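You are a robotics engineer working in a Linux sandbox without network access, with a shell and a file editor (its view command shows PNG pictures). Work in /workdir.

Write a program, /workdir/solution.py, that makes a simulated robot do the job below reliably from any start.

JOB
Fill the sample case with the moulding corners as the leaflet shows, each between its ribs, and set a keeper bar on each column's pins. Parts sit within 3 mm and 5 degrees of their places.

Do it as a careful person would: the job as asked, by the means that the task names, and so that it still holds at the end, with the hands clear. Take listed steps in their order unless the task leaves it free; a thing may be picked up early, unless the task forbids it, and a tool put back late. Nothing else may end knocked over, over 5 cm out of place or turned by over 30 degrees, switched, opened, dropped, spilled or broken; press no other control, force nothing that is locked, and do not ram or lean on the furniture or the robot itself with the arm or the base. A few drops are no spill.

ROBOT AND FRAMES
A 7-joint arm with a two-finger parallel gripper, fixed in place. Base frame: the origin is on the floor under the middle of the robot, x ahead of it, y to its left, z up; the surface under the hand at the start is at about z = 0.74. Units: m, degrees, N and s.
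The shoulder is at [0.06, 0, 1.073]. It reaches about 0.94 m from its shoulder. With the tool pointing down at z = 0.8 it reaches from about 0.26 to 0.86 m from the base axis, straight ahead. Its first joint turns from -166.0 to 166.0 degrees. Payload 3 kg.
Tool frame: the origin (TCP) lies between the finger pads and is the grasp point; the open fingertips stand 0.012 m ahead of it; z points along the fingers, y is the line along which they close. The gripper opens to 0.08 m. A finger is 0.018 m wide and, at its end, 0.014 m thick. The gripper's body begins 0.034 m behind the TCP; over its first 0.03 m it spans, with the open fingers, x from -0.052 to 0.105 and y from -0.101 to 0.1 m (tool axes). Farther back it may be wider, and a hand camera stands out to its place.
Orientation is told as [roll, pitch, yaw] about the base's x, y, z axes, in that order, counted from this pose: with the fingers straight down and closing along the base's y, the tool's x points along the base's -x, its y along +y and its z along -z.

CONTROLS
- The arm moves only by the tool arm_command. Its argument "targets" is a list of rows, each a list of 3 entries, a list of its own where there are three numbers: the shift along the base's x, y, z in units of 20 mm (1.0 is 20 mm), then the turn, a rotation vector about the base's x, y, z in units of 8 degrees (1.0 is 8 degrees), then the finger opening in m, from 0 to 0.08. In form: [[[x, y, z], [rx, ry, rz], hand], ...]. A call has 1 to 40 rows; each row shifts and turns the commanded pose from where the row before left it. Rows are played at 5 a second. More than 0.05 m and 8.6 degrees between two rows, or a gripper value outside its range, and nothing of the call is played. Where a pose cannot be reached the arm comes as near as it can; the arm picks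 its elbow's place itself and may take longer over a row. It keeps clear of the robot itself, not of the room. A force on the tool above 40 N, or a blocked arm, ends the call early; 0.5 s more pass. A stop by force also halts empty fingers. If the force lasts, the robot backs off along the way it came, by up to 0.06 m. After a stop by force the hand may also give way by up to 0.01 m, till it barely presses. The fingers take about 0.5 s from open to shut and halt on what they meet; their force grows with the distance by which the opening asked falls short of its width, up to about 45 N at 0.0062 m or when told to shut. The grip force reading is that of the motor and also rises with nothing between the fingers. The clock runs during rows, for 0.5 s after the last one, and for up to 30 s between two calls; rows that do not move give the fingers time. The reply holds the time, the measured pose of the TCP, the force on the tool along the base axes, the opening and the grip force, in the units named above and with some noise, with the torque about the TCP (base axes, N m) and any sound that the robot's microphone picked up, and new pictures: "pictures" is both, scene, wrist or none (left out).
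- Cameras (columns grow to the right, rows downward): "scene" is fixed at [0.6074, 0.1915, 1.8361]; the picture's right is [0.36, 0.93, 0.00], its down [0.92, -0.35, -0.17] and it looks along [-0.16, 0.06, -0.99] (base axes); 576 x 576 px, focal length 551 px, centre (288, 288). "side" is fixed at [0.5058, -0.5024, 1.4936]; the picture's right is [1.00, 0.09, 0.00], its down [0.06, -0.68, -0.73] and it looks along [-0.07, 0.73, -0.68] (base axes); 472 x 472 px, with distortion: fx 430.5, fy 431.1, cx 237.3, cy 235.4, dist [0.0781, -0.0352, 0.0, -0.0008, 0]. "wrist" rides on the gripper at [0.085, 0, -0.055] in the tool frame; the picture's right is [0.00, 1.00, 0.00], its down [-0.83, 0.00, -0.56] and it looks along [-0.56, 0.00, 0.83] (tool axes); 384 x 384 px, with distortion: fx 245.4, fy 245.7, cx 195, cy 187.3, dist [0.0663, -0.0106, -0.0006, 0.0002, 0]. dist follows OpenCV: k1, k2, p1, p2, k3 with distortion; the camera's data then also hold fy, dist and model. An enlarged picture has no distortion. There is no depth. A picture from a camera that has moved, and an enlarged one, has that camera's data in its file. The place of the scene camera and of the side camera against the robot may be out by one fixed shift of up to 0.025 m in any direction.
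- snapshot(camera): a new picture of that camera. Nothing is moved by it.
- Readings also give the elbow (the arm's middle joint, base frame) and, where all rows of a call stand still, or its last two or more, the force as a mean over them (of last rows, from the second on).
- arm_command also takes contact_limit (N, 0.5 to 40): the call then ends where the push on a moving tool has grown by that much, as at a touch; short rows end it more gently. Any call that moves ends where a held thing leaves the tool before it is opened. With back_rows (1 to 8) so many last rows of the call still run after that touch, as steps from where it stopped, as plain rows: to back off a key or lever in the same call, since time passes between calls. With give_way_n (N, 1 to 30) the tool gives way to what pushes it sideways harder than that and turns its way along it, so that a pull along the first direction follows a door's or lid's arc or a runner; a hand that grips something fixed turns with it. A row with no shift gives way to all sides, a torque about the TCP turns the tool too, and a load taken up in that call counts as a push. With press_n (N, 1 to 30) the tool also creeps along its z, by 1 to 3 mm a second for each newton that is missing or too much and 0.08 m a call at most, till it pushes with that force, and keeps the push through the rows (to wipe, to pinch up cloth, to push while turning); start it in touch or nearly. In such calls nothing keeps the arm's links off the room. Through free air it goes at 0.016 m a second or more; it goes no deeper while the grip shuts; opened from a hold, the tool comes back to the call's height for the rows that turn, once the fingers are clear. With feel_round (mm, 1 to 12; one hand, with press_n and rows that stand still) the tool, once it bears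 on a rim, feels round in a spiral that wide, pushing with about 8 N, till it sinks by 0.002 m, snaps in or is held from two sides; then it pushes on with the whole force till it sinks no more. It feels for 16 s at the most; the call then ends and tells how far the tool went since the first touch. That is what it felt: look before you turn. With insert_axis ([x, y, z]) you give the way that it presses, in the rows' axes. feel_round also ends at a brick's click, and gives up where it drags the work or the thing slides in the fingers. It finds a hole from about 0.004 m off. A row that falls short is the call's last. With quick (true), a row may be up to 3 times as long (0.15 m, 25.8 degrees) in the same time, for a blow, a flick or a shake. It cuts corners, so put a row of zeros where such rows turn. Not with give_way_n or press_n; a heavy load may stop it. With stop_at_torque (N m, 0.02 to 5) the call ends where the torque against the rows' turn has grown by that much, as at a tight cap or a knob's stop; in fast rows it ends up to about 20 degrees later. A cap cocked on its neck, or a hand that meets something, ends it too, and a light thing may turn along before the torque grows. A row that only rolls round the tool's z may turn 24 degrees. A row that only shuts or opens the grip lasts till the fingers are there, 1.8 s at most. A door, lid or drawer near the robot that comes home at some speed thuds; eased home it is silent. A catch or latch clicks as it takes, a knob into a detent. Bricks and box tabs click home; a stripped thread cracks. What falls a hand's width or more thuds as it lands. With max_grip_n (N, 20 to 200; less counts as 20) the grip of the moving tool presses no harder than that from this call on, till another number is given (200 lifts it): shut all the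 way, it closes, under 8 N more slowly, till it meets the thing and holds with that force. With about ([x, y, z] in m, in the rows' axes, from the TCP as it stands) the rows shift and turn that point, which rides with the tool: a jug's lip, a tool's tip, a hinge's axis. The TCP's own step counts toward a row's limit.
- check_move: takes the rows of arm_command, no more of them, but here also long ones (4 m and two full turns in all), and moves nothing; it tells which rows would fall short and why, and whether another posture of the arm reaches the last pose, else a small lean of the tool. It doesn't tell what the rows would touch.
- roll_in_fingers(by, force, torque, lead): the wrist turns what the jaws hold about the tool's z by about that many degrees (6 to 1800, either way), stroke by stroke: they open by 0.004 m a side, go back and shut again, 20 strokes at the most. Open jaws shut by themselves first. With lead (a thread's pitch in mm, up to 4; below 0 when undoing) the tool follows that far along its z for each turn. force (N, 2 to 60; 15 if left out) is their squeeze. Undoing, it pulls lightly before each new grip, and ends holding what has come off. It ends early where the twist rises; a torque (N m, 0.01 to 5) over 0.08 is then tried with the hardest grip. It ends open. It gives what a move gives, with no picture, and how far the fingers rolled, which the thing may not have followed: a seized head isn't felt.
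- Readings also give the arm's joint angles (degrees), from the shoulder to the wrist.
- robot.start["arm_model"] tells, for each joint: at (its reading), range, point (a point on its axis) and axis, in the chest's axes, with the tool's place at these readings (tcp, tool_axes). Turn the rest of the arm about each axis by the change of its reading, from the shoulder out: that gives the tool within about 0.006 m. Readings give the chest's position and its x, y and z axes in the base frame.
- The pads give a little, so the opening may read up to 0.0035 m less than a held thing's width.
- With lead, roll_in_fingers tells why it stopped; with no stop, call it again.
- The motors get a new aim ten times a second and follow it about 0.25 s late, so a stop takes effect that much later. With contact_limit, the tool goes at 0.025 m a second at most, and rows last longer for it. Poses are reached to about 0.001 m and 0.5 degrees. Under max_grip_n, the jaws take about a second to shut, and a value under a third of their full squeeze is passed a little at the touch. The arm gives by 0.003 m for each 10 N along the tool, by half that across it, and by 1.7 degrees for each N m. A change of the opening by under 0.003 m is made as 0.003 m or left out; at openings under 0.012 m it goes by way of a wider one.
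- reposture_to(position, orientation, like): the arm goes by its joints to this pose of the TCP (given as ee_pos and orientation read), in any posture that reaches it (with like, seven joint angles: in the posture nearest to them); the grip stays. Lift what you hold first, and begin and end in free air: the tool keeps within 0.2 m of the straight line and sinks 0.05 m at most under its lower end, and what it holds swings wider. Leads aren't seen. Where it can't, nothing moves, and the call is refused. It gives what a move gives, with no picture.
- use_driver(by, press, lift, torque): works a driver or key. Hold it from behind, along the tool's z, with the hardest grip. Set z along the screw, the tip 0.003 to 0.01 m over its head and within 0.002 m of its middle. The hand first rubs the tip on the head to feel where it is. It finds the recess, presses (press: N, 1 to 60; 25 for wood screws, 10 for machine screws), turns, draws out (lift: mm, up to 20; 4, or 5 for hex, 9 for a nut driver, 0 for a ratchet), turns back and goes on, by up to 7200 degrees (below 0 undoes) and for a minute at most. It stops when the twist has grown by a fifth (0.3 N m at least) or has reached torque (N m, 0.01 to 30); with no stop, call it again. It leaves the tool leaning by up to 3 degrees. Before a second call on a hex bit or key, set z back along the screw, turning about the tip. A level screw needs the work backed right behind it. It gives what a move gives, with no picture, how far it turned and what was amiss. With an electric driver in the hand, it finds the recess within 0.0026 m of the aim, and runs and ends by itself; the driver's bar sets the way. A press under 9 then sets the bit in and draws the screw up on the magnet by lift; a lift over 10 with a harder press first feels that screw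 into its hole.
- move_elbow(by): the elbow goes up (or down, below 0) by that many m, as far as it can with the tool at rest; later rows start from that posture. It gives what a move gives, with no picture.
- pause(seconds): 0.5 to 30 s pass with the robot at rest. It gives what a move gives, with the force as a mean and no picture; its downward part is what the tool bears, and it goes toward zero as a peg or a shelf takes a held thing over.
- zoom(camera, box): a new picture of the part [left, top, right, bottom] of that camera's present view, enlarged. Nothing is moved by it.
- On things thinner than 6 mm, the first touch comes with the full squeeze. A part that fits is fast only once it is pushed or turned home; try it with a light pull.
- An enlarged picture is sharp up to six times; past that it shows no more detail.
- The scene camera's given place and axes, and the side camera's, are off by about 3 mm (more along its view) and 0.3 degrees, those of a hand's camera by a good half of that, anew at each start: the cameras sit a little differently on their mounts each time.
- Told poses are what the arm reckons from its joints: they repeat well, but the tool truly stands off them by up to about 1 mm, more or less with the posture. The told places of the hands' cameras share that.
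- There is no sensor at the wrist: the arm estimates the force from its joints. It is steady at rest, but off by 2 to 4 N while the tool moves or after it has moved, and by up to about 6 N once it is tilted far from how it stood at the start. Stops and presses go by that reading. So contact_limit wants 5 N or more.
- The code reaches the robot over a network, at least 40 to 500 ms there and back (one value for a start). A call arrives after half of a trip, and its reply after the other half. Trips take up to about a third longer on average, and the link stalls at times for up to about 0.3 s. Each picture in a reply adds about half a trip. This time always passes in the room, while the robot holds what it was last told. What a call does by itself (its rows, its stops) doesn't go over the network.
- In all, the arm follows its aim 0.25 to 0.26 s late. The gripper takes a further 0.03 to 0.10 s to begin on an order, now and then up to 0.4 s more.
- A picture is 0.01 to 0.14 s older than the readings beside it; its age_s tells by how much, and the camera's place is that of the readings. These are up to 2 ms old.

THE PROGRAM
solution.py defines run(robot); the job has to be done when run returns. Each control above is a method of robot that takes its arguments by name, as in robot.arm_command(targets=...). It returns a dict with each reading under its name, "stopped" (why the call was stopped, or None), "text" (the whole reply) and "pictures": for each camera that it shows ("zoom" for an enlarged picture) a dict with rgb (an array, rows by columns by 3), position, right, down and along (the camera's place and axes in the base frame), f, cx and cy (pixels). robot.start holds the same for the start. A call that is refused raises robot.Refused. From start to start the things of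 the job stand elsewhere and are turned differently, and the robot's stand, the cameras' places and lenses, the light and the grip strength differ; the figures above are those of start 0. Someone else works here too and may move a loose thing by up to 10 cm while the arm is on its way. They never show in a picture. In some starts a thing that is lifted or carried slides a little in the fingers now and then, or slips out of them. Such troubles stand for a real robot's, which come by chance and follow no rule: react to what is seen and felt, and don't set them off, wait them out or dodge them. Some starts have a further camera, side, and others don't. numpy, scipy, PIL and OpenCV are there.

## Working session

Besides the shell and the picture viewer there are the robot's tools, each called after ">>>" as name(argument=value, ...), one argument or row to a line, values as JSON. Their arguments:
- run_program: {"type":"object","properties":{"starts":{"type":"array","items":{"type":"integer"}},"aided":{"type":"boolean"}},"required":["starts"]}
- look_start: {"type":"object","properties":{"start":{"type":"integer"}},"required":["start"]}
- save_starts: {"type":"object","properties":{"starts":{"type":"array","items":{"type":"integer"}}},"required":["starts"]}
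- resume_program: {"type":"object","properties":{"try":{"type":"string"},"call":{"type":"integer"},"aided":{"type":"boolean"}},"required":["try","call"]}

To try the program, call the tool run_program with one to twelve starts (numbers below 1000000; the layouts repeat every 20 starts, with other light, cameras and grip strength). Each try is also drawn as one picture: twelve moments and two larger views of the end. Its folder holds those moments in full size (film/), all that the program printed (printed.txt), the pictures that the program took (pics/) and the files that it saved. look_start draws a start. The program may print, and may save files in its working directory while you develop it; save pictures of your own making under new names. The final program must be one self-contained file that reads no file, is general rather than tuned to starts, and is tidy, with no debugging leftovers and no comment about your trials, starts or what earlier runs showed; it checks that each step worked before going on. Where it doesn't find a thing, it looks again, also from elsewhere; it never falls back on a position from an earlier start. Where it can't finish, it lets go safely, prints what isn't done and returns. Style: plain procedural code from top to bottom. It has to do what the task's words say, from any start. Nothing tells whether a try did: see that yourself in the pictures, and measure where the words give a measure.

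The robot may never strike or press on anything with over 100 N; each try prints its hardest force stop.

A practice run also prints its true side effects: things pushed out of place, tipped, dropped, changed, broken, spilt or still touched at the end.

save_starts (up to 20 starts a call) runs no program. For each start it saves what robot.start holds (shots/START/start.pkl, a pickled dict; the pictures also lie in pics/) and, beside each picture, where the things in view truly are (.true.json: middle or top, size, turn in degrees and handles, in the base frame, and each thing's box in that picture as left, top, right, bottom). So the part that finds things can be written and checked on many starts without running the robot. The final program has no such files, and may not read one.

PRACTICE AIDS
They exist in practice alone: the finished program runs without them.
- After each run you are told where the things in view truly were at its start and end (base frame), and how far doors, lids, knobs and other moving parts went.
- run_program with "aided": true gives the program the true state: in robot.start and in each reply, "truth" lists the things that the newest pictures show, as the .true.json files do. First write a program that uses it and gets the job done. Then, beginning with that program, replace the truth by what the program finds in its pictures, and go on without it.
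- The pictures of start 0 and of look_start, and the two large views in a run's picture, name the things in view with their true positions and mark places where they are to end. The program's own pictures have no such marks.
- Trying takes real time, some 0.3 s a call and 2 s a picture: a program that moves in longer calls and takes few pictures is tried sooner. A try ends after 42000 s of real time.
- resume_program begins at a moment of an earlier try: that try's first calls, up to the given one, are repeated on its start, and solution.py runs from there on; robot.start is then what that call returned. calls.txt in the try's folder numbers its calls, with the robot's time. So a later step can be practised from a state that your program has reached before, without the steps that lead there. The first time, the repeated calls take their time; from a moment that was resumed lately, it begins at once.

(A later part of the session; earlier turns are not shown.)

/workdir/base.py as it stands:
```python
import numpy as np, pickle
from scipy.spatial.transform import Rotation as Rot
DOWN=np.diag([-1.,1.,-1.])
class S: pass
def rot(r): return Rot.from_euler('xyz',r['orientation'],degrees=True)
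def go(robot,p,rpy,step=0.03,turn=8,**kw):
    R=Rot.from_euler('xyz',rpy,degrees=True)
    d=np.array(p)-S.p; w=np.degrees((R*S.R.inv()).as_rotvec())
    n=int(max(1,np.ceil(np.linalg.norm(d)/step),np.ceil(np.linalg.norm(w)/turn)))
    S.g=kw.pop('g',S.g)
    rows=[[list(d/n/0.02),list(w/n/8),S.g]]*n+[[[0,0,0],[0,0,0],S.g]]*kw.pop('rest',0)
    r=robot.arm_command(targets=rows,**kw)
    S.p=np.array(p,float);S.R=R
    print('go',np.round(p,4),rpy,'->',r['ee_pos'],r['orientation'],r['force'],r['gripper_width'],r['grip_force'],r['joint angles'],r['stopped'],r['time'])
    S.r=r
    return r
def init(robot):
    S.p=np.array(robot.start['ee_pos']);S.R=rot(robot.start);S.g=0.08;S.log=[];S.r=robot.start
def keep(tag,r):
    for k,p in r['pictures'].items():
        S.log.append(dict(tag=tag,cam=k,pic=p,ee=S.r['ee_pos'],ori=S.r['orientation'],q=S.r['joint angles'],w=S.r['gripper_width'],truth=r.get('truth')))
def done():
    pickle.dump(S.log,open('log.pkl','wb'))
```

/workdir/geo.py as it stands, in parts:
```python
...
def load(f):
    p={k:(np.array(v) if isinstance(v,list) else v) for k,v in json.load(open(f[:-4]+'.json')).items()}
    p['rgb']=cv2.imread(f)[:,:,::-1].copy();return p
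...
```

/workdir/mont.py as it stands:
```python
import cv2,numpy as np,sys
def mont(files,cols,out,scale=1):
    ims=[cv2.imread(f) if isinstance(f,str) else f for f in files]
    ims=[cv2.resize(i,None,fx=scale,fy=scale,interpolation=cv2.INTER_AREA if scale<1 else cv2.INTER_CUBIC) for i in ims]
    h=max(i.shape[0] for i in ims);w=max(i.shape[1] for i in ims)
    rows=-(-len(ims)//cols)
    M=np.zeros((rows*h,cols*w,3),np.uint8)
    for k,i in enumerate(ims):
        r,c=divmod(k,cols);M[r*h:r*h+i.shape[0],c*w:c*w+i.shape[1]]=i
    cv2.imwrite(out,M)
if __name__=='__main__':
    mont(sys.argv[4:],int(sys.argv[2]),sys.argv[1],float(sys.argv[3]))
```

View /workdir/v/a.png

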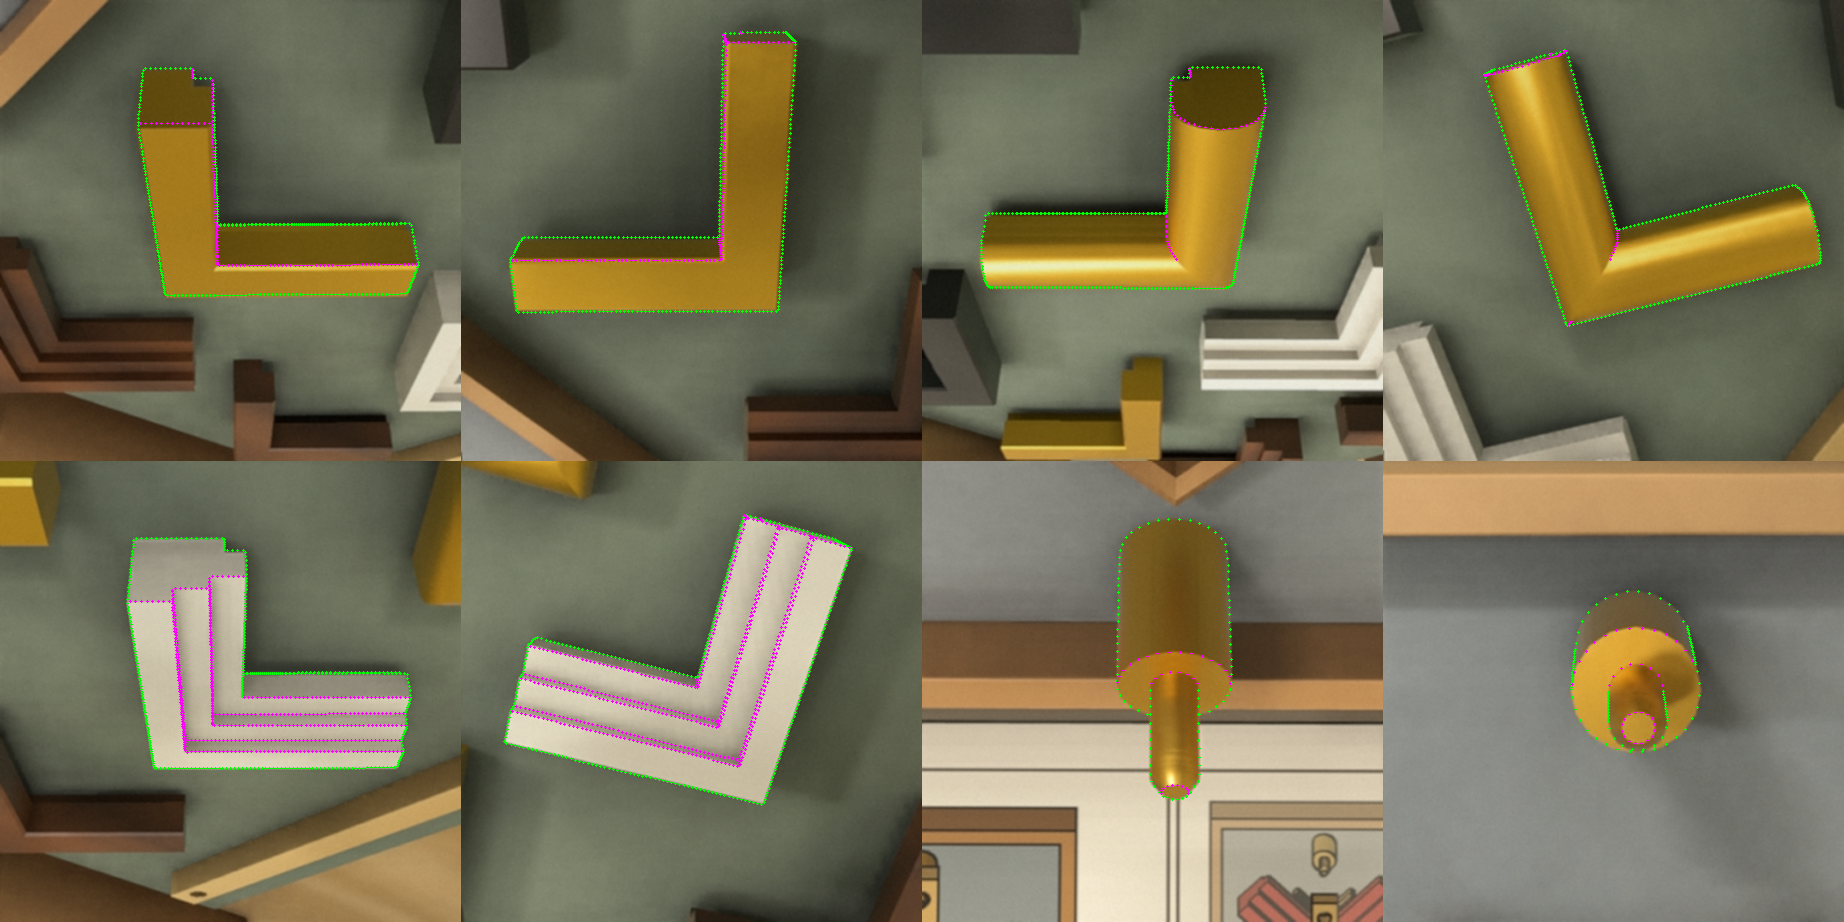

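```bash
cd /workdir; head -c 900 runs/004_start18/calls.txt; cat base.py > solution.py; cat >> solution.py <<'E'
def tr(r,name):
    for t in r.get('truth') or []:
        if name in t['name']: print('    ',t)
def run(robot):
    init(robot)
    for tgt,y in (([0.6,-0.1,0.85],45),([0.5,0.25,0.84],-45),([0.6,-0.33,0.85],45),([0.5,0.25,0.84],135),([0.6,-0.1,0.85],45)):
        go(robot,tgt,[0,0,y],rest=0)
        go(robot,tgt,[0,0,y],rest=2)
    for name,apex,w,slot in (('stepped white',(.6568,.278),.022,(.711,-.15)),('round gold',(.5773,.278),.018,(.711,-.05)),('flat gold',(.6568,.173),.014,(.711,.05)),('stepped brown',(.7368,.173),.022,(.663,-.15))):
        off=np.array([-(.042+w/2),-(.042-w/2)])/2**.5
        p=np.array(apex)+off;q=np.array(slot)+off;z=.752+.0175
        S.p=np.array(S.r['ee_pos']);S.R=rot(S.r)
        go(robot,[*p,z+.06],[0,0,45],g=w+.02,rest=1)
        S.p=np.array(S.r['ee_pos'])
        r=go(robot,[*p,z+.035],[0,0,45],rest=1,pictures='wrist');keep('pre',r)
        go(robot,[*p,z],[0,0,45],step=.01)
        r=go(robot,[*p,z],[0,0,45],g=0,pictures='wrist');keep('grip',r);tr(r,name)
        go(robot,[*p,z+.06],[0,0,45],step=.015)
        r=go(robot,[*q,z+.06],[0,0,45],rest=1,pictures='wrist');keep('held',r);tr(r,name)
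        S.p=np.array(S.r['ee_pos'])
        r=go(robot,[*q,z+.02],[0,0,45],step=.015,rest=1,pictures='wrist');keep('low',r);tr(r,name)
        r=go(robot,[*q,z+.007],[0,0,45],step=.001,contact_limit=6,pictures='wrist');keep('in',r);tr(r,name);print(r['text'])
        S.p=np.array(S.r['ee_pos'])
        r=go(robot,S.p,[0,0,45],g=w+.008);print(r['text'])
        r=go(robot,[*q,z+.06],[0,0,45],step=.015,pictures='wrist');keep('after',r);tr(r,name)
    p=[.587-.068,.362];q=[.587-.068,.05];z=.752+.014
    S.p=np.array(S.r['ee_pos']);S.R=rot(S.r)
    go(robot,[*p,z+.06],[0,0,0],g=.03,rest=1)
    S.p=np.array(S.r['ee_pos'])
    r=go(robot,[*p,z+.035],[0,0,0],rest=1,pictures='wrist');keep('pre',r)
    go(robot,[*p,z],[0,0,0],step=.01);name='bar'
    r=go(robot,[*p,z],[0,0,0],g=0,pictures='wrist');keep('grip',r);tr(r,name)
    go(robot,[*p,z+.065],[0,0,0],step=.015)
    r=go(robot,[*q,z+.065],[0,0,0],rest=1,pictures='wrist');keep('held',r);tr(r,name)
    S.p=np.array(S.r['ee_pos'])
    r=go(robot,[*q,z+.046],[0,0,0],step=.015,rest=1,pictures='wrist');keep('low',r);tr(r,name)
    r=go(robot,[*q,z+.026],[0,0,0],step=.001,contact_limit=6,pictures='wrist');keep('in',r);tr(r,name);print(r['text'])
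    S.p=np.array(S.r['ee_pos'])
    r=go(robot,S.p,[0,0,0],g=.024);print(r['text'])
    r=go(robot,[*q,z+.09],[0,0,0],step=.015,pictures='wrist');keep('after',r);tr(r,name)
    r=go(robot,[.7,.3,.87],[0,-10,0],g=.08,pictures='wrist');keep('box',r)
    r=go(robot,[.7,.3,.97],[0,0,0],g=.08,pictures='wrist');keep('box',r)
    r=go(robot,[.6,-.05,1.0],[0,-25,0],g=.08,pictures='wrist');keep('leaf',r)
    done()
E
```

```text
1 3.9 s arm_command
2 5.5 s pause
3 6.8 s pause
4 8.2 s pause
5 10.2 s arm_command
6 12.7 s arm_command
7 13.2 s zoom
8 13.8 s zoom
9 14.3 s snapshot
10 17.4 s arm_command
11 17.9 s zoom
12 20.6 s arm_command
13 21.1 s zoom
14 25.0 s arm_command
15 29.8 s arm_command
16 33.6 s arm_command
17 37.5 s arm_command
18 42.3 s arm_command
19 42.9 s zoom
20 45.3 s arm_command
21 45.9 s zoom
22 46.4 s snapshot
23 52.7 s arm_command
24 54.5 s arm_command
25 55.2 s zoom
26 55.8 s snapshot
27 56.3 s check_move
28 56.7 s check_move
29 57.0 s check_move
```

>>> run_program(
  starts=[18],
  aided=true,
)

```text
start 18: the program ran to its end; ended at 149 s after 63 calls; force stops 0; side effects: none; picture: runs/006_start18/film.png
truly, at the start (base frame, m): flat black corner sample middle [0.55, 0.173, 0.76], turned -90.0 degrees; flat white corner sample middle [0.468, -0.273, 0.76], turned 90.0 degrees; flat gold corner sample middle [0.63, 0.173, 0.76], turned -90.0 degrees; flat red corner sample middle [0.55, -0.273, 0.76], turned -90.0 degrees; flat brown corner sample middle [0.71, 0.278, 0.76], turned -90.0 degrees; keeper bar middle [0.587, 0.362, 0.757], turned -90.0 degrees; round red corner sample middle [0.629, -0.378, 0.76], turned 90.0 degrees; round brown corner sample middle [0.469, 0.173, 0.76], turned -90.0 degrees; round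 black corner sample middle [0.709, -0.273, 0.76], turned -90.0 degrees; round gold corner sample middle [0.549, 0.278, 0.76], turned -90.0 degrees; round white corner sample middle [0.469, -0.378, 0.76], turned 90.0 degrees; keeper bar middle [0.587, -0.448, 0.757], turned -90.0 degrees; stepped white corner sample middle [0.627, 0.278, 0.76], turned -90.0 degrees; stepped gold corner sample middle [0.547, -0.378, 0.76], turned -90.0 degrees; stepped brown corner sample middle [0.707, 0.173, 0.76], turned -90.0 degrees; stepped black corner sample middle [0.471, 0.278, 0.76], turned 90.0 degrees
truly, at the end (base frame, m): flat black corner sample middle [0.55, 0.173, 0.76], turned -90.0 degrees; flat white corner sample middle [0.468, -0.273, 0.76], turned 90.0 degrees; flat gold corner sample middle [0.685, 0.05, 0.77], turned -90.0 degrees; flat red corner sample middle [0.55, -0.273, 0.76], turned -90.0 degrees; flat brown corner sample middle [0.71, 0.278, 0.76], turned -90.0 degrees; keeper bar middle [0.587, 0.05, 0.785], turned -90.0 degrees; round red corner sample middle [0.629, -0.378, 0.76], turned 90.0 degrees; round brown corner sample middle [0.469, 0.173, 0.76], turned -90.0 degrees; round black corner sample middle [0.709, -0.273, 0.76], turned -90.0 degrees; round gold corner sample middle [0.683, -0.05, 0.77], turned -90.0 degrees; round white corner sample middle [0.469, -0.378, 0.76], turned 90.0 degrees; keeper bar middle [0.587, -0.448, 0.757], turned -90.0 degrees; stepped white corner sample middle [0.681, -0.15, 0.77], turned -90.0 degrees; stepped gold corner sample middle [0.547, -0.378, 0.76], turned -90.0 degrees; stepped brown corner sample middle [0.634, -0.149, 0.77], turned -90.0 degrees; stepped black corner sample middle [0.471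, 0.278, 0.76], turned 90.0 degrees
ked; the commanded pose now lies on the row's line, as far along as the tool got 137.0
     {'name': 'keeper bar', 'centre': [0.587, 0.05, 0.785], 'size': [0.013, 0.304, 0.01], 'yaw': -90.0, 'tilt': 0, 'foot_top_z': [0.78, 0.79]}
     {'name': 'keeper bar', 'centre': [0.587, -0.448, 0.757], 'size': [0.013, 0.304, 0.01], 'yaw': -90.0, 'tilt': 0, 'foot_top_z': [0.752, 0.762]}
time: 137.0
ee_pos: [0.5195, 0.0506, 0.7938]
orientation: [0.0, 0.2, -0.3]
force: [-1.6, -0.3, 1.5]
moment: [-0.11, -0.41, 0.12]
gripper_width: 0.0121
grip_force: 40.9
joint angles: [37.6, 22.4, -26.5, 142.1, 29.4, 20.3, -14.7]
elbow: [0.232, 0.0861, 1.337]
joints allow a turn about the tool's z of: [160.0, -260.0]
chest position: [0.0, 0.0002, 1.0731]
chest axes: [[1.0, 0.0, 0.0], [0.0, 1.0, 0.0], [0.0, 0.0, 1.0]]
stopped in row 21: the force on the tool changed by as much as was asked; the commanded pose now lies on the row's line, as far along as the tool got
go [0.5195 0.0506 0.7938] [0, 0, 0] -> [0.5195, 0.0506, 0.7938] [0.0, 0.2, -0.3] [-1.5, -0.4, 0.6] 0.0239 0.1 [37.6, 22.4, -26.5, 142.1, 29.4, 20.3, -14.7] None 138.4
time: 138.4
ee_pos: [0.5195, 0.0506, 0.7938]
orientation: [0.0, 0.2, -0.3]
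force: [-1.5, -0.4, 0.6]
mean force: [-1.41, -0.41, 0.7]
moment: [-0.1, -0.2, 0.06]
gripper_width: 0.0239
grip_force: 0.1
joint angles: [37.6, 22.4, -26.5, 142.1, 29.4, 20.3, -14.7]
elbow: [0.232, 0.0861, 1.337]
joints allow a turn about the tool's z of: [160.0, -260.0]
chest position: [0.0, 0.0002, 1.0731]
chest axes: [[1.0, 0.0, 0.0], [0.0, 1.0, 0.0], [0.0, 0.0, 1.0]]
go [0.519 0.05  0.856] [0, 0, 0] -> [0.5192, 0.0504, 0.8555] [0.0, 0.2, -0.3] [-1.8, -1.6, -1.3] 0.0239 0.1 [44.7, 11.7, -36.3, 144.4, 15.3, 27.2, -4.4] None 140.3
     {'name': 'keeper bar', 'centre': [0.587, 0.05, 0.785], 'size': [0.013, 0.304, 0.01], 'yaw': -90.0, 'tilt': 0, 'foot_top_z': [0.78, 0.79]}
     {'name': 'keeper bar', 'centre': [0.587, -0.448, 0.757], 'size': [0.013, 0.304, 0.01], 'yaw': -90.0, 'tilt': 0, 'foot_top_z': [0.752, 0.762]}
go [0.7  0.3  0.87] [0, -10, 0] -> [0.7008, 0.2993, 0.8702] [0.0, -9.5, -0.2] [-2.0, -0.1, 0.3] 0.0797 0.0 [48.7, 41.3, -26.3, 96.3, 19.9, 38.7, 14.9] None 143.5
go [0.7  0.3  0.97] [0, 0, 0] -> [0.7002, 0.3, 0.9702] [0.0, 0.3, -0.1] [-1.6, 0.2, -0.8] 0.0797 0.0 [46.5, 36.8, -27.7, 84.7, 18.3, 63.2, 15.2] None 145.4
go [ 0.6  -0.05  1.  ] [0, -25, 0] -> [0.6003, -0.0497, 0.9999] [0.2, -24.8, 0.2] [-2.9, 0.9, -0.6] 0.0797 0.0 [40.5, -4.2, -46.2, 143.0, -0.3, 15.3, -6.3] None 149.0
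```

```bash
cd /workdir; grep -E "^go|^   " runs/006_start18/printed.txt | grep -v -- "-0.448" | sed -E "s/'size': \[[^]]*\], //; s/\[[-0-9., ]{38,}\]//; s/; the commanded.*got//" | cut -c1-200 | head -85; python - <<'E'
import pickle,cv2
from mont import mont
L=pickle.load(open('runs/006_start18/log.pkl','rb'))
I=[l['pic']['rgb'][:,:,::-1].copy() for l in L]
mont([I[i] for i in (0,2,3,4,5,6,8,9,10,11,18,20,21,22,23,24,26,27,28,29,30,31,32)],5,'v/a.png',1)
E
```

```text
go [ 0.6  -0.1   0.85] [0, 0, 45] -> [0.6011, -0.1008, 0.8499] [0.0, 0.0, 45.0] [-1.6, 0.8, 0.5] 0.08 0.1  None 4.4
go [ 0.6  -0.1   0.85] [0, 0, 45] -> [0.6011, -0.1004, 0.8499] [0.0, 0.0, 45.0] [-0.8, 0.8, 0.4] 0.08 0.0  None 5.9
go [0.5  0.25 0.84] [0, 0, -45] -> [0.5006, 0.2499, 0.8396] [-0.1, -0.1, -45.4] [0.1, -0.4, 0.6] 0.08 0.0  None 9.3
go [0.5  0.25 0.84] [0, 0, -45] -> [0.5007, 0.2499, 0.8396] [0.0, 0.0, -45.1] [0.1, -0.6, 0.4] 0.08 0.0  None 10.8
go [ 0.6  -0.33  0.85] [0, 0, 45] -> [0.6008, -0.3302, 0.8506] [0.0, 0.1, 45.1] [-1.3, 0.7, 0.6] 0.08 0.0  None 15.8
go [ 0.6  -0.33  0.85] [0, 0, 45] -> [0.6005, -0.3305, 0.8502] [0.0, 0.1, 45.0] [-1.4, 0.4, 0.8] 0.08 0.0  None 17.3
go [0.5  0.25 0.84] [0, 0, 135] -> [0.5002, 0.2498, 0.8395] [0.3, 0.2, 135.0] [-1.4, 0.1, 0.2] 0.08 0.2  None 22.2
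go [0.5  0.25 0.84] [0, 0, 135] -> [0.5003, 0.2496, 0.8397] [0.2, 0.1, 134.9] [-1.2, 0.6, 0.6] 0.08 0.0  None 23.6
go [ 0.6  -0.1   0.85] [0, 0, 45] -> [0.6007, -0.1011, 0.8499] [0.2, -0.1, 44.7] [-2.2, 0.1, -0.2] 0.08 0.0  None 27.1
go [ 0.6  -0.1   0.85] [0, 0, 45] -> [0.6007, -0.1004, 0.8502] [0.1, 0.0, 44.9] [-2.1, 0.4, -0.3] 0.08 0.1  None 28.6
go [0.6193 0.2561 0.8295] [0, 0, 45] -> [0.6201, 0.2564, 0.83] [0.0, 0.0, 45.2] [-1.5, -0.2, -1.5] 0.0418 0.1  None 32.0
go [0.6193 0.2561 0.8045] [0, 0, 45] -> [0.619, 0.2561, 0.8046] [0.1, 0.0, 45.1] [-1.5, -0.4, 0.3] 0.0418 0.1  None 33.3
go [0.6193 0.2561 0.7695] [0, 0, 45] -> [0.6191, 0.2563, 0.7695] [0.1, 0.0, 45.1] [0.0, 0.1, 3.0] 0.0418 0.0  None 35.1
go [0.6193 0.2561 0.7695] [0, 0, 45] -> [0.6194, 0.2563, 0.7692] [0.1, 0.0, 45.1] [-0.6, -0.1, 2.9] 0.0208 41.0  None 36.4
     {'name': 'stepped white corner sample', 'centre': [0.627, 0.278, 0.761], 'yaw': -90.0, 'tilt': 0, 'foot_top_z': [0.752, 0.769]}
go [0.6193 0.2561 0.8295] [0, 0, 45] -> [0.6192, 0.2558, 0.829] [0.0, 0.0, 45.2] [-1.5, -0.8, -0.8] 0.0208 40.7  None 38.2
go [ 0.6735 -0.1719  0.8295] [0, 0, 45] -> [0.6736, -0.1717, 0.8294] [0.0, 0.0, 45.1] [-1.4, 0.1, -0.5] 0.0208 41.3  None 42.3
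     {'name': 'stepped white corner sample', 'centre': [0.681, -0.15, 0.821], 'yaw': -90.0, 'tilt': 0, 'foot_top_z': [0.812, 0.829]}
go [ 0.6735 -0.1719  0.7895] [0, 0, 45] -> [0.6732, -0.1713, 0.7899] [0.0, 0.0, 45.1] [-1.2, 0.5, 0.0] 0.0208 40.9  None 44.1
     {'name': 'stepped white corner sample', 'centre': [0.681, -0.15, 0.781], 'yaw': -90.0, 'tilt': 0, 'foot_top_z': [0.773, 0.79]}
go [ 0.6735 -0.1719  0.7765] [0, 0, 45] -> [0.6735, -0.1718, 0.7797] [0.1, 0.0, 45.1] [-1.2, -0.2, 0.9] 0.0208 41.2  stopped in row 14: the force on the tool changed by as much as was asked 48.3
     {'name': 'stepped white corner sample', 'centre': [0.681, -0.15, 0.771], 'yaw': -90.0, 'tilt': 0, 'foot_top_z': [0.762, 0.779]}
go [ 0.6735 -0.1718  0.7797] [0, 0, 45] -> [0.6736, -0.1718, 0.7797] [0.1, 0.0, 45.1] [-1.0, 0.1, 0.4] 0.0298 0.0  None 49.7
go [ 0.6735 -0.1719  0.8295] [0, 0, 45] -> [0.6733, -0.1721, 0.8289] [0.1, 0.0, 45.2] [-1.6, 0.7, -1.3] 0.0298 0.0  None 51.4
     {'name': 'stepped white corner sample', 'centre': [0.681, -0.15, 0.77], 'yaw': -90.0, 'tilt': 0, 'foot_top_z': [0.762, 0.779]}
go [0.5412 0.2547 0.8295] [0, 0, 45] -> [0.541, 0.2562, 0.8295] [-0.1, 0.0, 45.0] [0.4, -1.0, 0.0] 0.0378 0.0  None 55.6
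go [0.5412 0.2547 0.8045] [0, 0, 45] -> [0.5411, 0.2543, 0.804] [0.0, 0.0, 45.0] [-2.0, -1.0, -0.3] 0.0378 0.1  None 56.9
go [0.5412 0.2547 0.7695] [0, 0, 45] -> [0.5409, 0.2542, 0.7682] [0.0, 0.0, 45.0] [-1.2, 0.6, 1.1] 0.0378 0.1  None 58.7
go [0.5412 0.2547 0.7695] [0, 0, 45] -> [0.5409, 0.2542, 0.7684] [-0.1, 0.0, 45.0] [-1.1, 0.6, 1.2] 0.017 41.1  None 60.0
     {'name': 'round gold corner sample', 'centre': [0.549, 0.278, 0.761], 'yaw': -90.0, 'tilt': 0, 'foot_top_z': [0.752, 0.769]}
go [0.5412 0.2547 0.8295] [0, 0, 45] -> [0.5415, 0.2545, 0.8292] [-0.1, 0.0, 45.1] [-1.5, -0.2, -0.8] 0.017 42.0  None 61.8
go [ 0.6749 -0.0733  0.8295] [0, 0, 45] -> [0.6744, -0.073, 0.8289] [-0.1, 0.0, 45.0] [-1.0, 0.6, 0.1] 0.017 41.5  None 65.3
     {'name': 'round gold corner sample', 'centre': [0.682, -0.05, 0.821], 'yaw': -90.0, 'tilt': 0, 'foot_top_z': [0.812, 0.829]}
go [ 0.6749 -0.0733  0.7895] [0, 0, 45] -> [0.675, -0.0734, 0.7894] [-0.1, 0.0, 45.0] [-2.3, -0.5, 0.4] 0.017 41.2  None 67.1
     {'name': 'round gold corner sample', 'centre': [0.683, -0.05, 0.782], 'yaw': -90.0, 'tilt': 0, 'foot_top_z': [0.773, 0.79]}
go [ 0.6749 -0.0733  0.7765] [0, 0, 45] -> [0.6755, -0.0735, 0.7798] [-0.1, 0.0, 45.0] [-1.0, 0.8, 0.8] 0.017 41.2  stopped in row 14: the force on the tool changed by as much as was asked 71.4
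     {'name': 'round gold corner sample', 'centre': [0.683, -0.05, 0.772], 'yaw': -90.0, 'tilt': 0, 'foot_top_z': [0.763, 0.78]}
go [ 0.6755 -0.0735  0.7798] [0, 0, 45] -> [0.6755, -0.0735, 0.7798] [-0.1, 0.0, 45.0] [-0.8, 0.8, 0.1] 0.026 0.2  None 72.8
go [ 0.6749 -0.0733  0.8295] [0, 0, 45] -> [0.6744, -0.0738, 0.8289] [0.0, 0.1, 45.1] [-0.5, -0.3, -0.7] 0.026 0.0  None 74.5
     {'name': 'round gold corner sample', 'centre': [0.683, -0.051, 0.77], 'yaw': -90.0, 'tilt': 0, 'foot_top_z': [0.762, 0.779]}
go [0.6222 0.1483 0.8295] [0, 0, 45] -> [0.6231, 0.1493, 0.8299] [-0.1, 0.0, 45.1] [-1.0, -0.2, 0.2] 0.0341 0.1  None 77.3
go [0.6222 0.1483 0.8045] [0, 0, 45] -> [0.6215, 0.148, 0.8046] [0.0, 0.0, 45.0] [-2.8, -0.6, 1.6] 0.0341 0.2  None 78.6
go [0.6222 0.1483 0.7695] [0, 0, 45] -> [0.6221, 0.1479, 0.7695] [0.0, 0.0, 45.0] [-1.5, 0.8, 0.3] 0.0341 0.0  None 80.4
go [0.6222 0.1483 0.7695] [0, 0, 45] -> [0.6216, 0.1478, 0.7692] [0.0, 0.0, 45.0] [-1.2, 1.1, 0.7] 0.013 41.1  None 81.7
     {'name': 'flat gold corner sample', 'centre': [0.63, 0.173, 0.76], 'yaw': -90.0, 'tilt': 0, 'foot_top_z': [0.752, 0.768]}
go [0.6222 0.1483 0.8295] [0, 0, 45] -> [0.6213, 0.148, 0.8295] [-0.1, 0.0, 45.1] [-0.5, 1.3, -0.3] 0.013 41.0  None 83.5
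go [0.6764 0.0253 0.8295] [0, 0, 45] -> [0.6761, 0.0246, 0.8295] [-0.1, 0.0, 45.0] [-1.3, 0.5, -0.1] 0.013 41.2  None 85.6
     {'name': 'flat gold corner sample', 'centre': [0.684, 0.05, 0.82], 'yaw': -90.0, 'tilt': 0, 'foot_top_z': [0.812, 0.828]}
go [0.6764 0.0253 0.7895] [0, 0, 45] -> [0.6764, 0.0255, 0.789] [-0.1, 0.0, 45.0] [-2.2, -0.5, -0.8] 0.013 41.4  None 87.5
     {'name': 'flat gold corner sample', 'centre': [0.685, 0.051, 0.78], 'yaw': -90.0, 'tilt': 0, 'foot_top_z': [0.772, 0.788]}
go [0.6764 0.0253 0.7765] [0, 0, 45] -> [0.6765, 0.0254, 0.7797] [0.0, 0.0, 45.0] [-1.4, 1.0, 1.9] 0.013 40.6  stopped in row 14: the force on the tool changed by as much as was asked 91.3
     {'name': 'flat gold corner sample', 'centre': [0.685, 0.05, 0.771], 'yaw': -90.0, 'tilt': 0, 'foot_top_z': [0.763, 0.779]}
go [0.6765 0.0254 0.7797] [0, 0, 45] -> [0.6766, 0.0255, 0.7797] [0.0, 0.0, 45.0] [-1.2, 0.9, 2.4] 0.022 0.0  None 92.8
go [0.6764 0.0253 0.8295] [0, 0, 45] -> [0.6763, 0.0251, 0.8295] [-0.1, -0.1, 45.0] [-0.7, 0.0, -1.2] 0.022 0.1  None 94.4
     {'name': 'flat gold corner sample', 'centre': [0.685, 0.05, 0.77], 'yaw': -90.0, 'tilt': 0, 'foot_top_z': [0.762, 0.778]}
go [0.6993 0.1511 0.8295] [0, 0, 45] -> [0.6995, 0.1522, 0.8293] [-0.2, -0.1, 45.0] [-1.4, -0.8, 0.2] 0.0418 0.0  None 96.7
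go [0.6993 0.1511 0.8045] [0, 0, 45] -> [0.699, 0.1504, 0.8045] [-0.1, -0.1, 45.0] [-1.9, 0.2, -0.1] 0.0418 0.0  None 97.9
go [0.6993 0.1511 0.7695] [0, 0, 45] -> [0.699, 0.1505, 0.769] [-0.1, -0.1, 45.0] [-2.1, 0.3, 0.7] 0.0418 0.0  None 99.8
go [0.6993 0.1511 0.7695] [0, 0, 45] -> [0.699, 0.1503, 0.7693] [-0.1, -0.1, 45.0] [-2.2, 0.2, 0.7] 0.0208 41.4  None 101.0
     {'name': 'stepped brown corner sample', 'centre': [0.708, 0.173, 0.761], 'yaw': -90.0, 'tilt': 0, 'foot_top_z': [0.752, 0.769]}
go [0.6993 0.1511 0.8295] [0, 0, 45] -> [0.6988, 0.1503, 0.8292] [-0.1, -0.1, 45.0] [-1.9, 1.1, -1.7] 0.0208 40.9  None 102.9
go [ 0.6255 -0.1719  0.8295] [0, 0, 45] -> [0.6251, -0.1725, 0.8292] [-0.2, -0.1, 45.0] [-0.3, 2.1, 0.0] 0.0208 41.4  None 106.3
     {'name': 'stepped brown corner sample', 'centre': [0.634, -0.15, 0.821], 'yaw': -90.0, 'tilt': 0, 'foot_top_z': [0.812, 0.829]}
go [ 0.6255 -0.1719  0.7895] [0, 0, 45] -> [0.6259, -0.1722, 0.7895] [-0.1, -0.1, 45.0] [-1.7, 0.4, -0.5] 0.0208 41.2  None 108.2
     {'name': 'stepped brown corner sample', 'centre': [0.634, -0.15, 0.781], 'yaw': -90.0, 'tilt': 0, 'foot_top_z': [0.772, 0.79]}
go [ 0.6255 -0.1719  0.7765] [0, 0, 45] -> [0.6256, -0.172, 0.7795] [-0.1, -0.1, 44.9] [-1.2, -0.3, 0.6] 0.0208 41.4  stopped in row 13: the force on the tool changed by as much as was asked 111.8
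     {'name': 'stepped brown corner sample', 'centre': [0.634, -0.15, 0.771], 'yaw': -90.0, 'tilt': 0, 'foot_top_z': [0.762, 0.78]}
go [ 0.6256 -0.172   0.7795] [0, 0, 45] -> [0.6255, -0.172, 0.7796] [-0.1, -0.1, 45.0] [-1.1, 0.2, 0.8] 0.0298 0.1  None 113.6
go [ 0.6255 -0.1719  0.8295] [0, 0, 45] -> [0.6258, -0.1719, 0.8301] [-0.1, -0.1, 45.0] [-1.9, -0.2, -1.6] 0.0298 0.1  None 115.2
     {'name': 'stepped brown corner sample', 'centre': [0.634, -0.149, 0.77], 'yaw': -90.0, 'tilt': 0, 'foot_top_z': [0.762, 0.779]}
go [0.519 0.362 0.826] [0, 0, 0] -> [0.5196, 0.3621, 0.8258] [-0.1, 0.2, 0.0] [-0.2, 0.0, -0.8] 0.0298 0.2  None 120.3
go [0.519 0.362 0.801] [0, 0, 0] -> [0.5188, 0.3617, 0.8008] [-0.1, 0.2, 0.0] [-0.2, 0.3, 2.0] 0.0298 0.1  None 121.5
go [0.519 0.362 0.766] [0, 0, 0] -> [0.5188, 0.3621, 0.7656] [-0.1, 0.2, 0.0] [-1.6, 1.0, 1.8] 0.0298 0.2  None 123.4
go [0.519 0.362 0.766] [0, 0, 0] -> [0.5189, 0.362, 0.7657] [-0.1, 0.2, 0.1] [-1.8, 1.0, 1.6] 0.0121 41.2  None 124.7
     {'name': 'keeper bar', 'centre': [0.587, 0.362, 0.757], 'yaw': -90.0, 'tilt': 0, 'foot_top_z': [0.752, 0.762]}
go [0.519 0.362 0.831] [0, 0, 0] -> [0.5191, 0.3619, 0.8313] [-0.1, 0.2, 0.1] [-2.4, 0.5, -2.5] 0.0121 40.9  None 126.7
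go [0.519 0.05  0.831] [0, 0, 0] -> [0.5184, 0.0491, 0.8306] [0.0, 0.2, -0.3] [-1.8, 1.2, 1.4] 0.0121 40.5  None 129.9
     {'name': 'keeper bar', 'centre': [0.586, 0.048, 0.822], 'yaw': -90.0, 'tilt': 0, 'foot_top_z': [0.816, 0.827]}
go [0.519 0.05  0.812] [0, 0, 0] -> [0.5195, 0.0503, 0.8119] [0.0, 0.2, -0.3] [-1.3, 1.4, 0.6] 0.0121 41.0  None 131.6
     {'name': 'keeper bar', 'centre': [0.587, 0.05, 0.803], 'yaw': -90.0, 'tilt': 0, 'foot_top_z': [0.798, 0.808]}
go [0.519 0.05  0.792] [0, 0, 0] -> [0.5195, 0.0506, 0.7938] [0.0, 0.2, -0.3] [-1.6, -0.3, 1.5] 0.0121 40.9  stopped in row 21: the force on the tool changed by as much as was asked 137.0
     {'name': 'keeper bar', 'centre': [0.587, 0.05, 0.785], 'yaw': -90.0, 'tilt': 0, 'foot_top_z': [0.78, 0.79]}
go [0.5195 0.0506 0.7938] [0, 0, 0] -> [0.5195, 0.0506, 0.7938] [0.0, 0.2, -0.3] [-1.5, -0.4, 0.6] 0.0239 0.1  None 138.4
go [0.519 0.05  0.856] [0, 0, 0] -> [0.5192, 0.0504, 0.8555] [0.0, 0.2, -0.3] [-1.8, -1.6, -1.3] 0.0239 0.1  None 140.3
     {'name': 'keeper bar', 'centre': [0.587, 0.05, 0.785], 'yaw': -90.0, 'tilt': 0, 'foot_top_z': [0.78, 0.79]}
```

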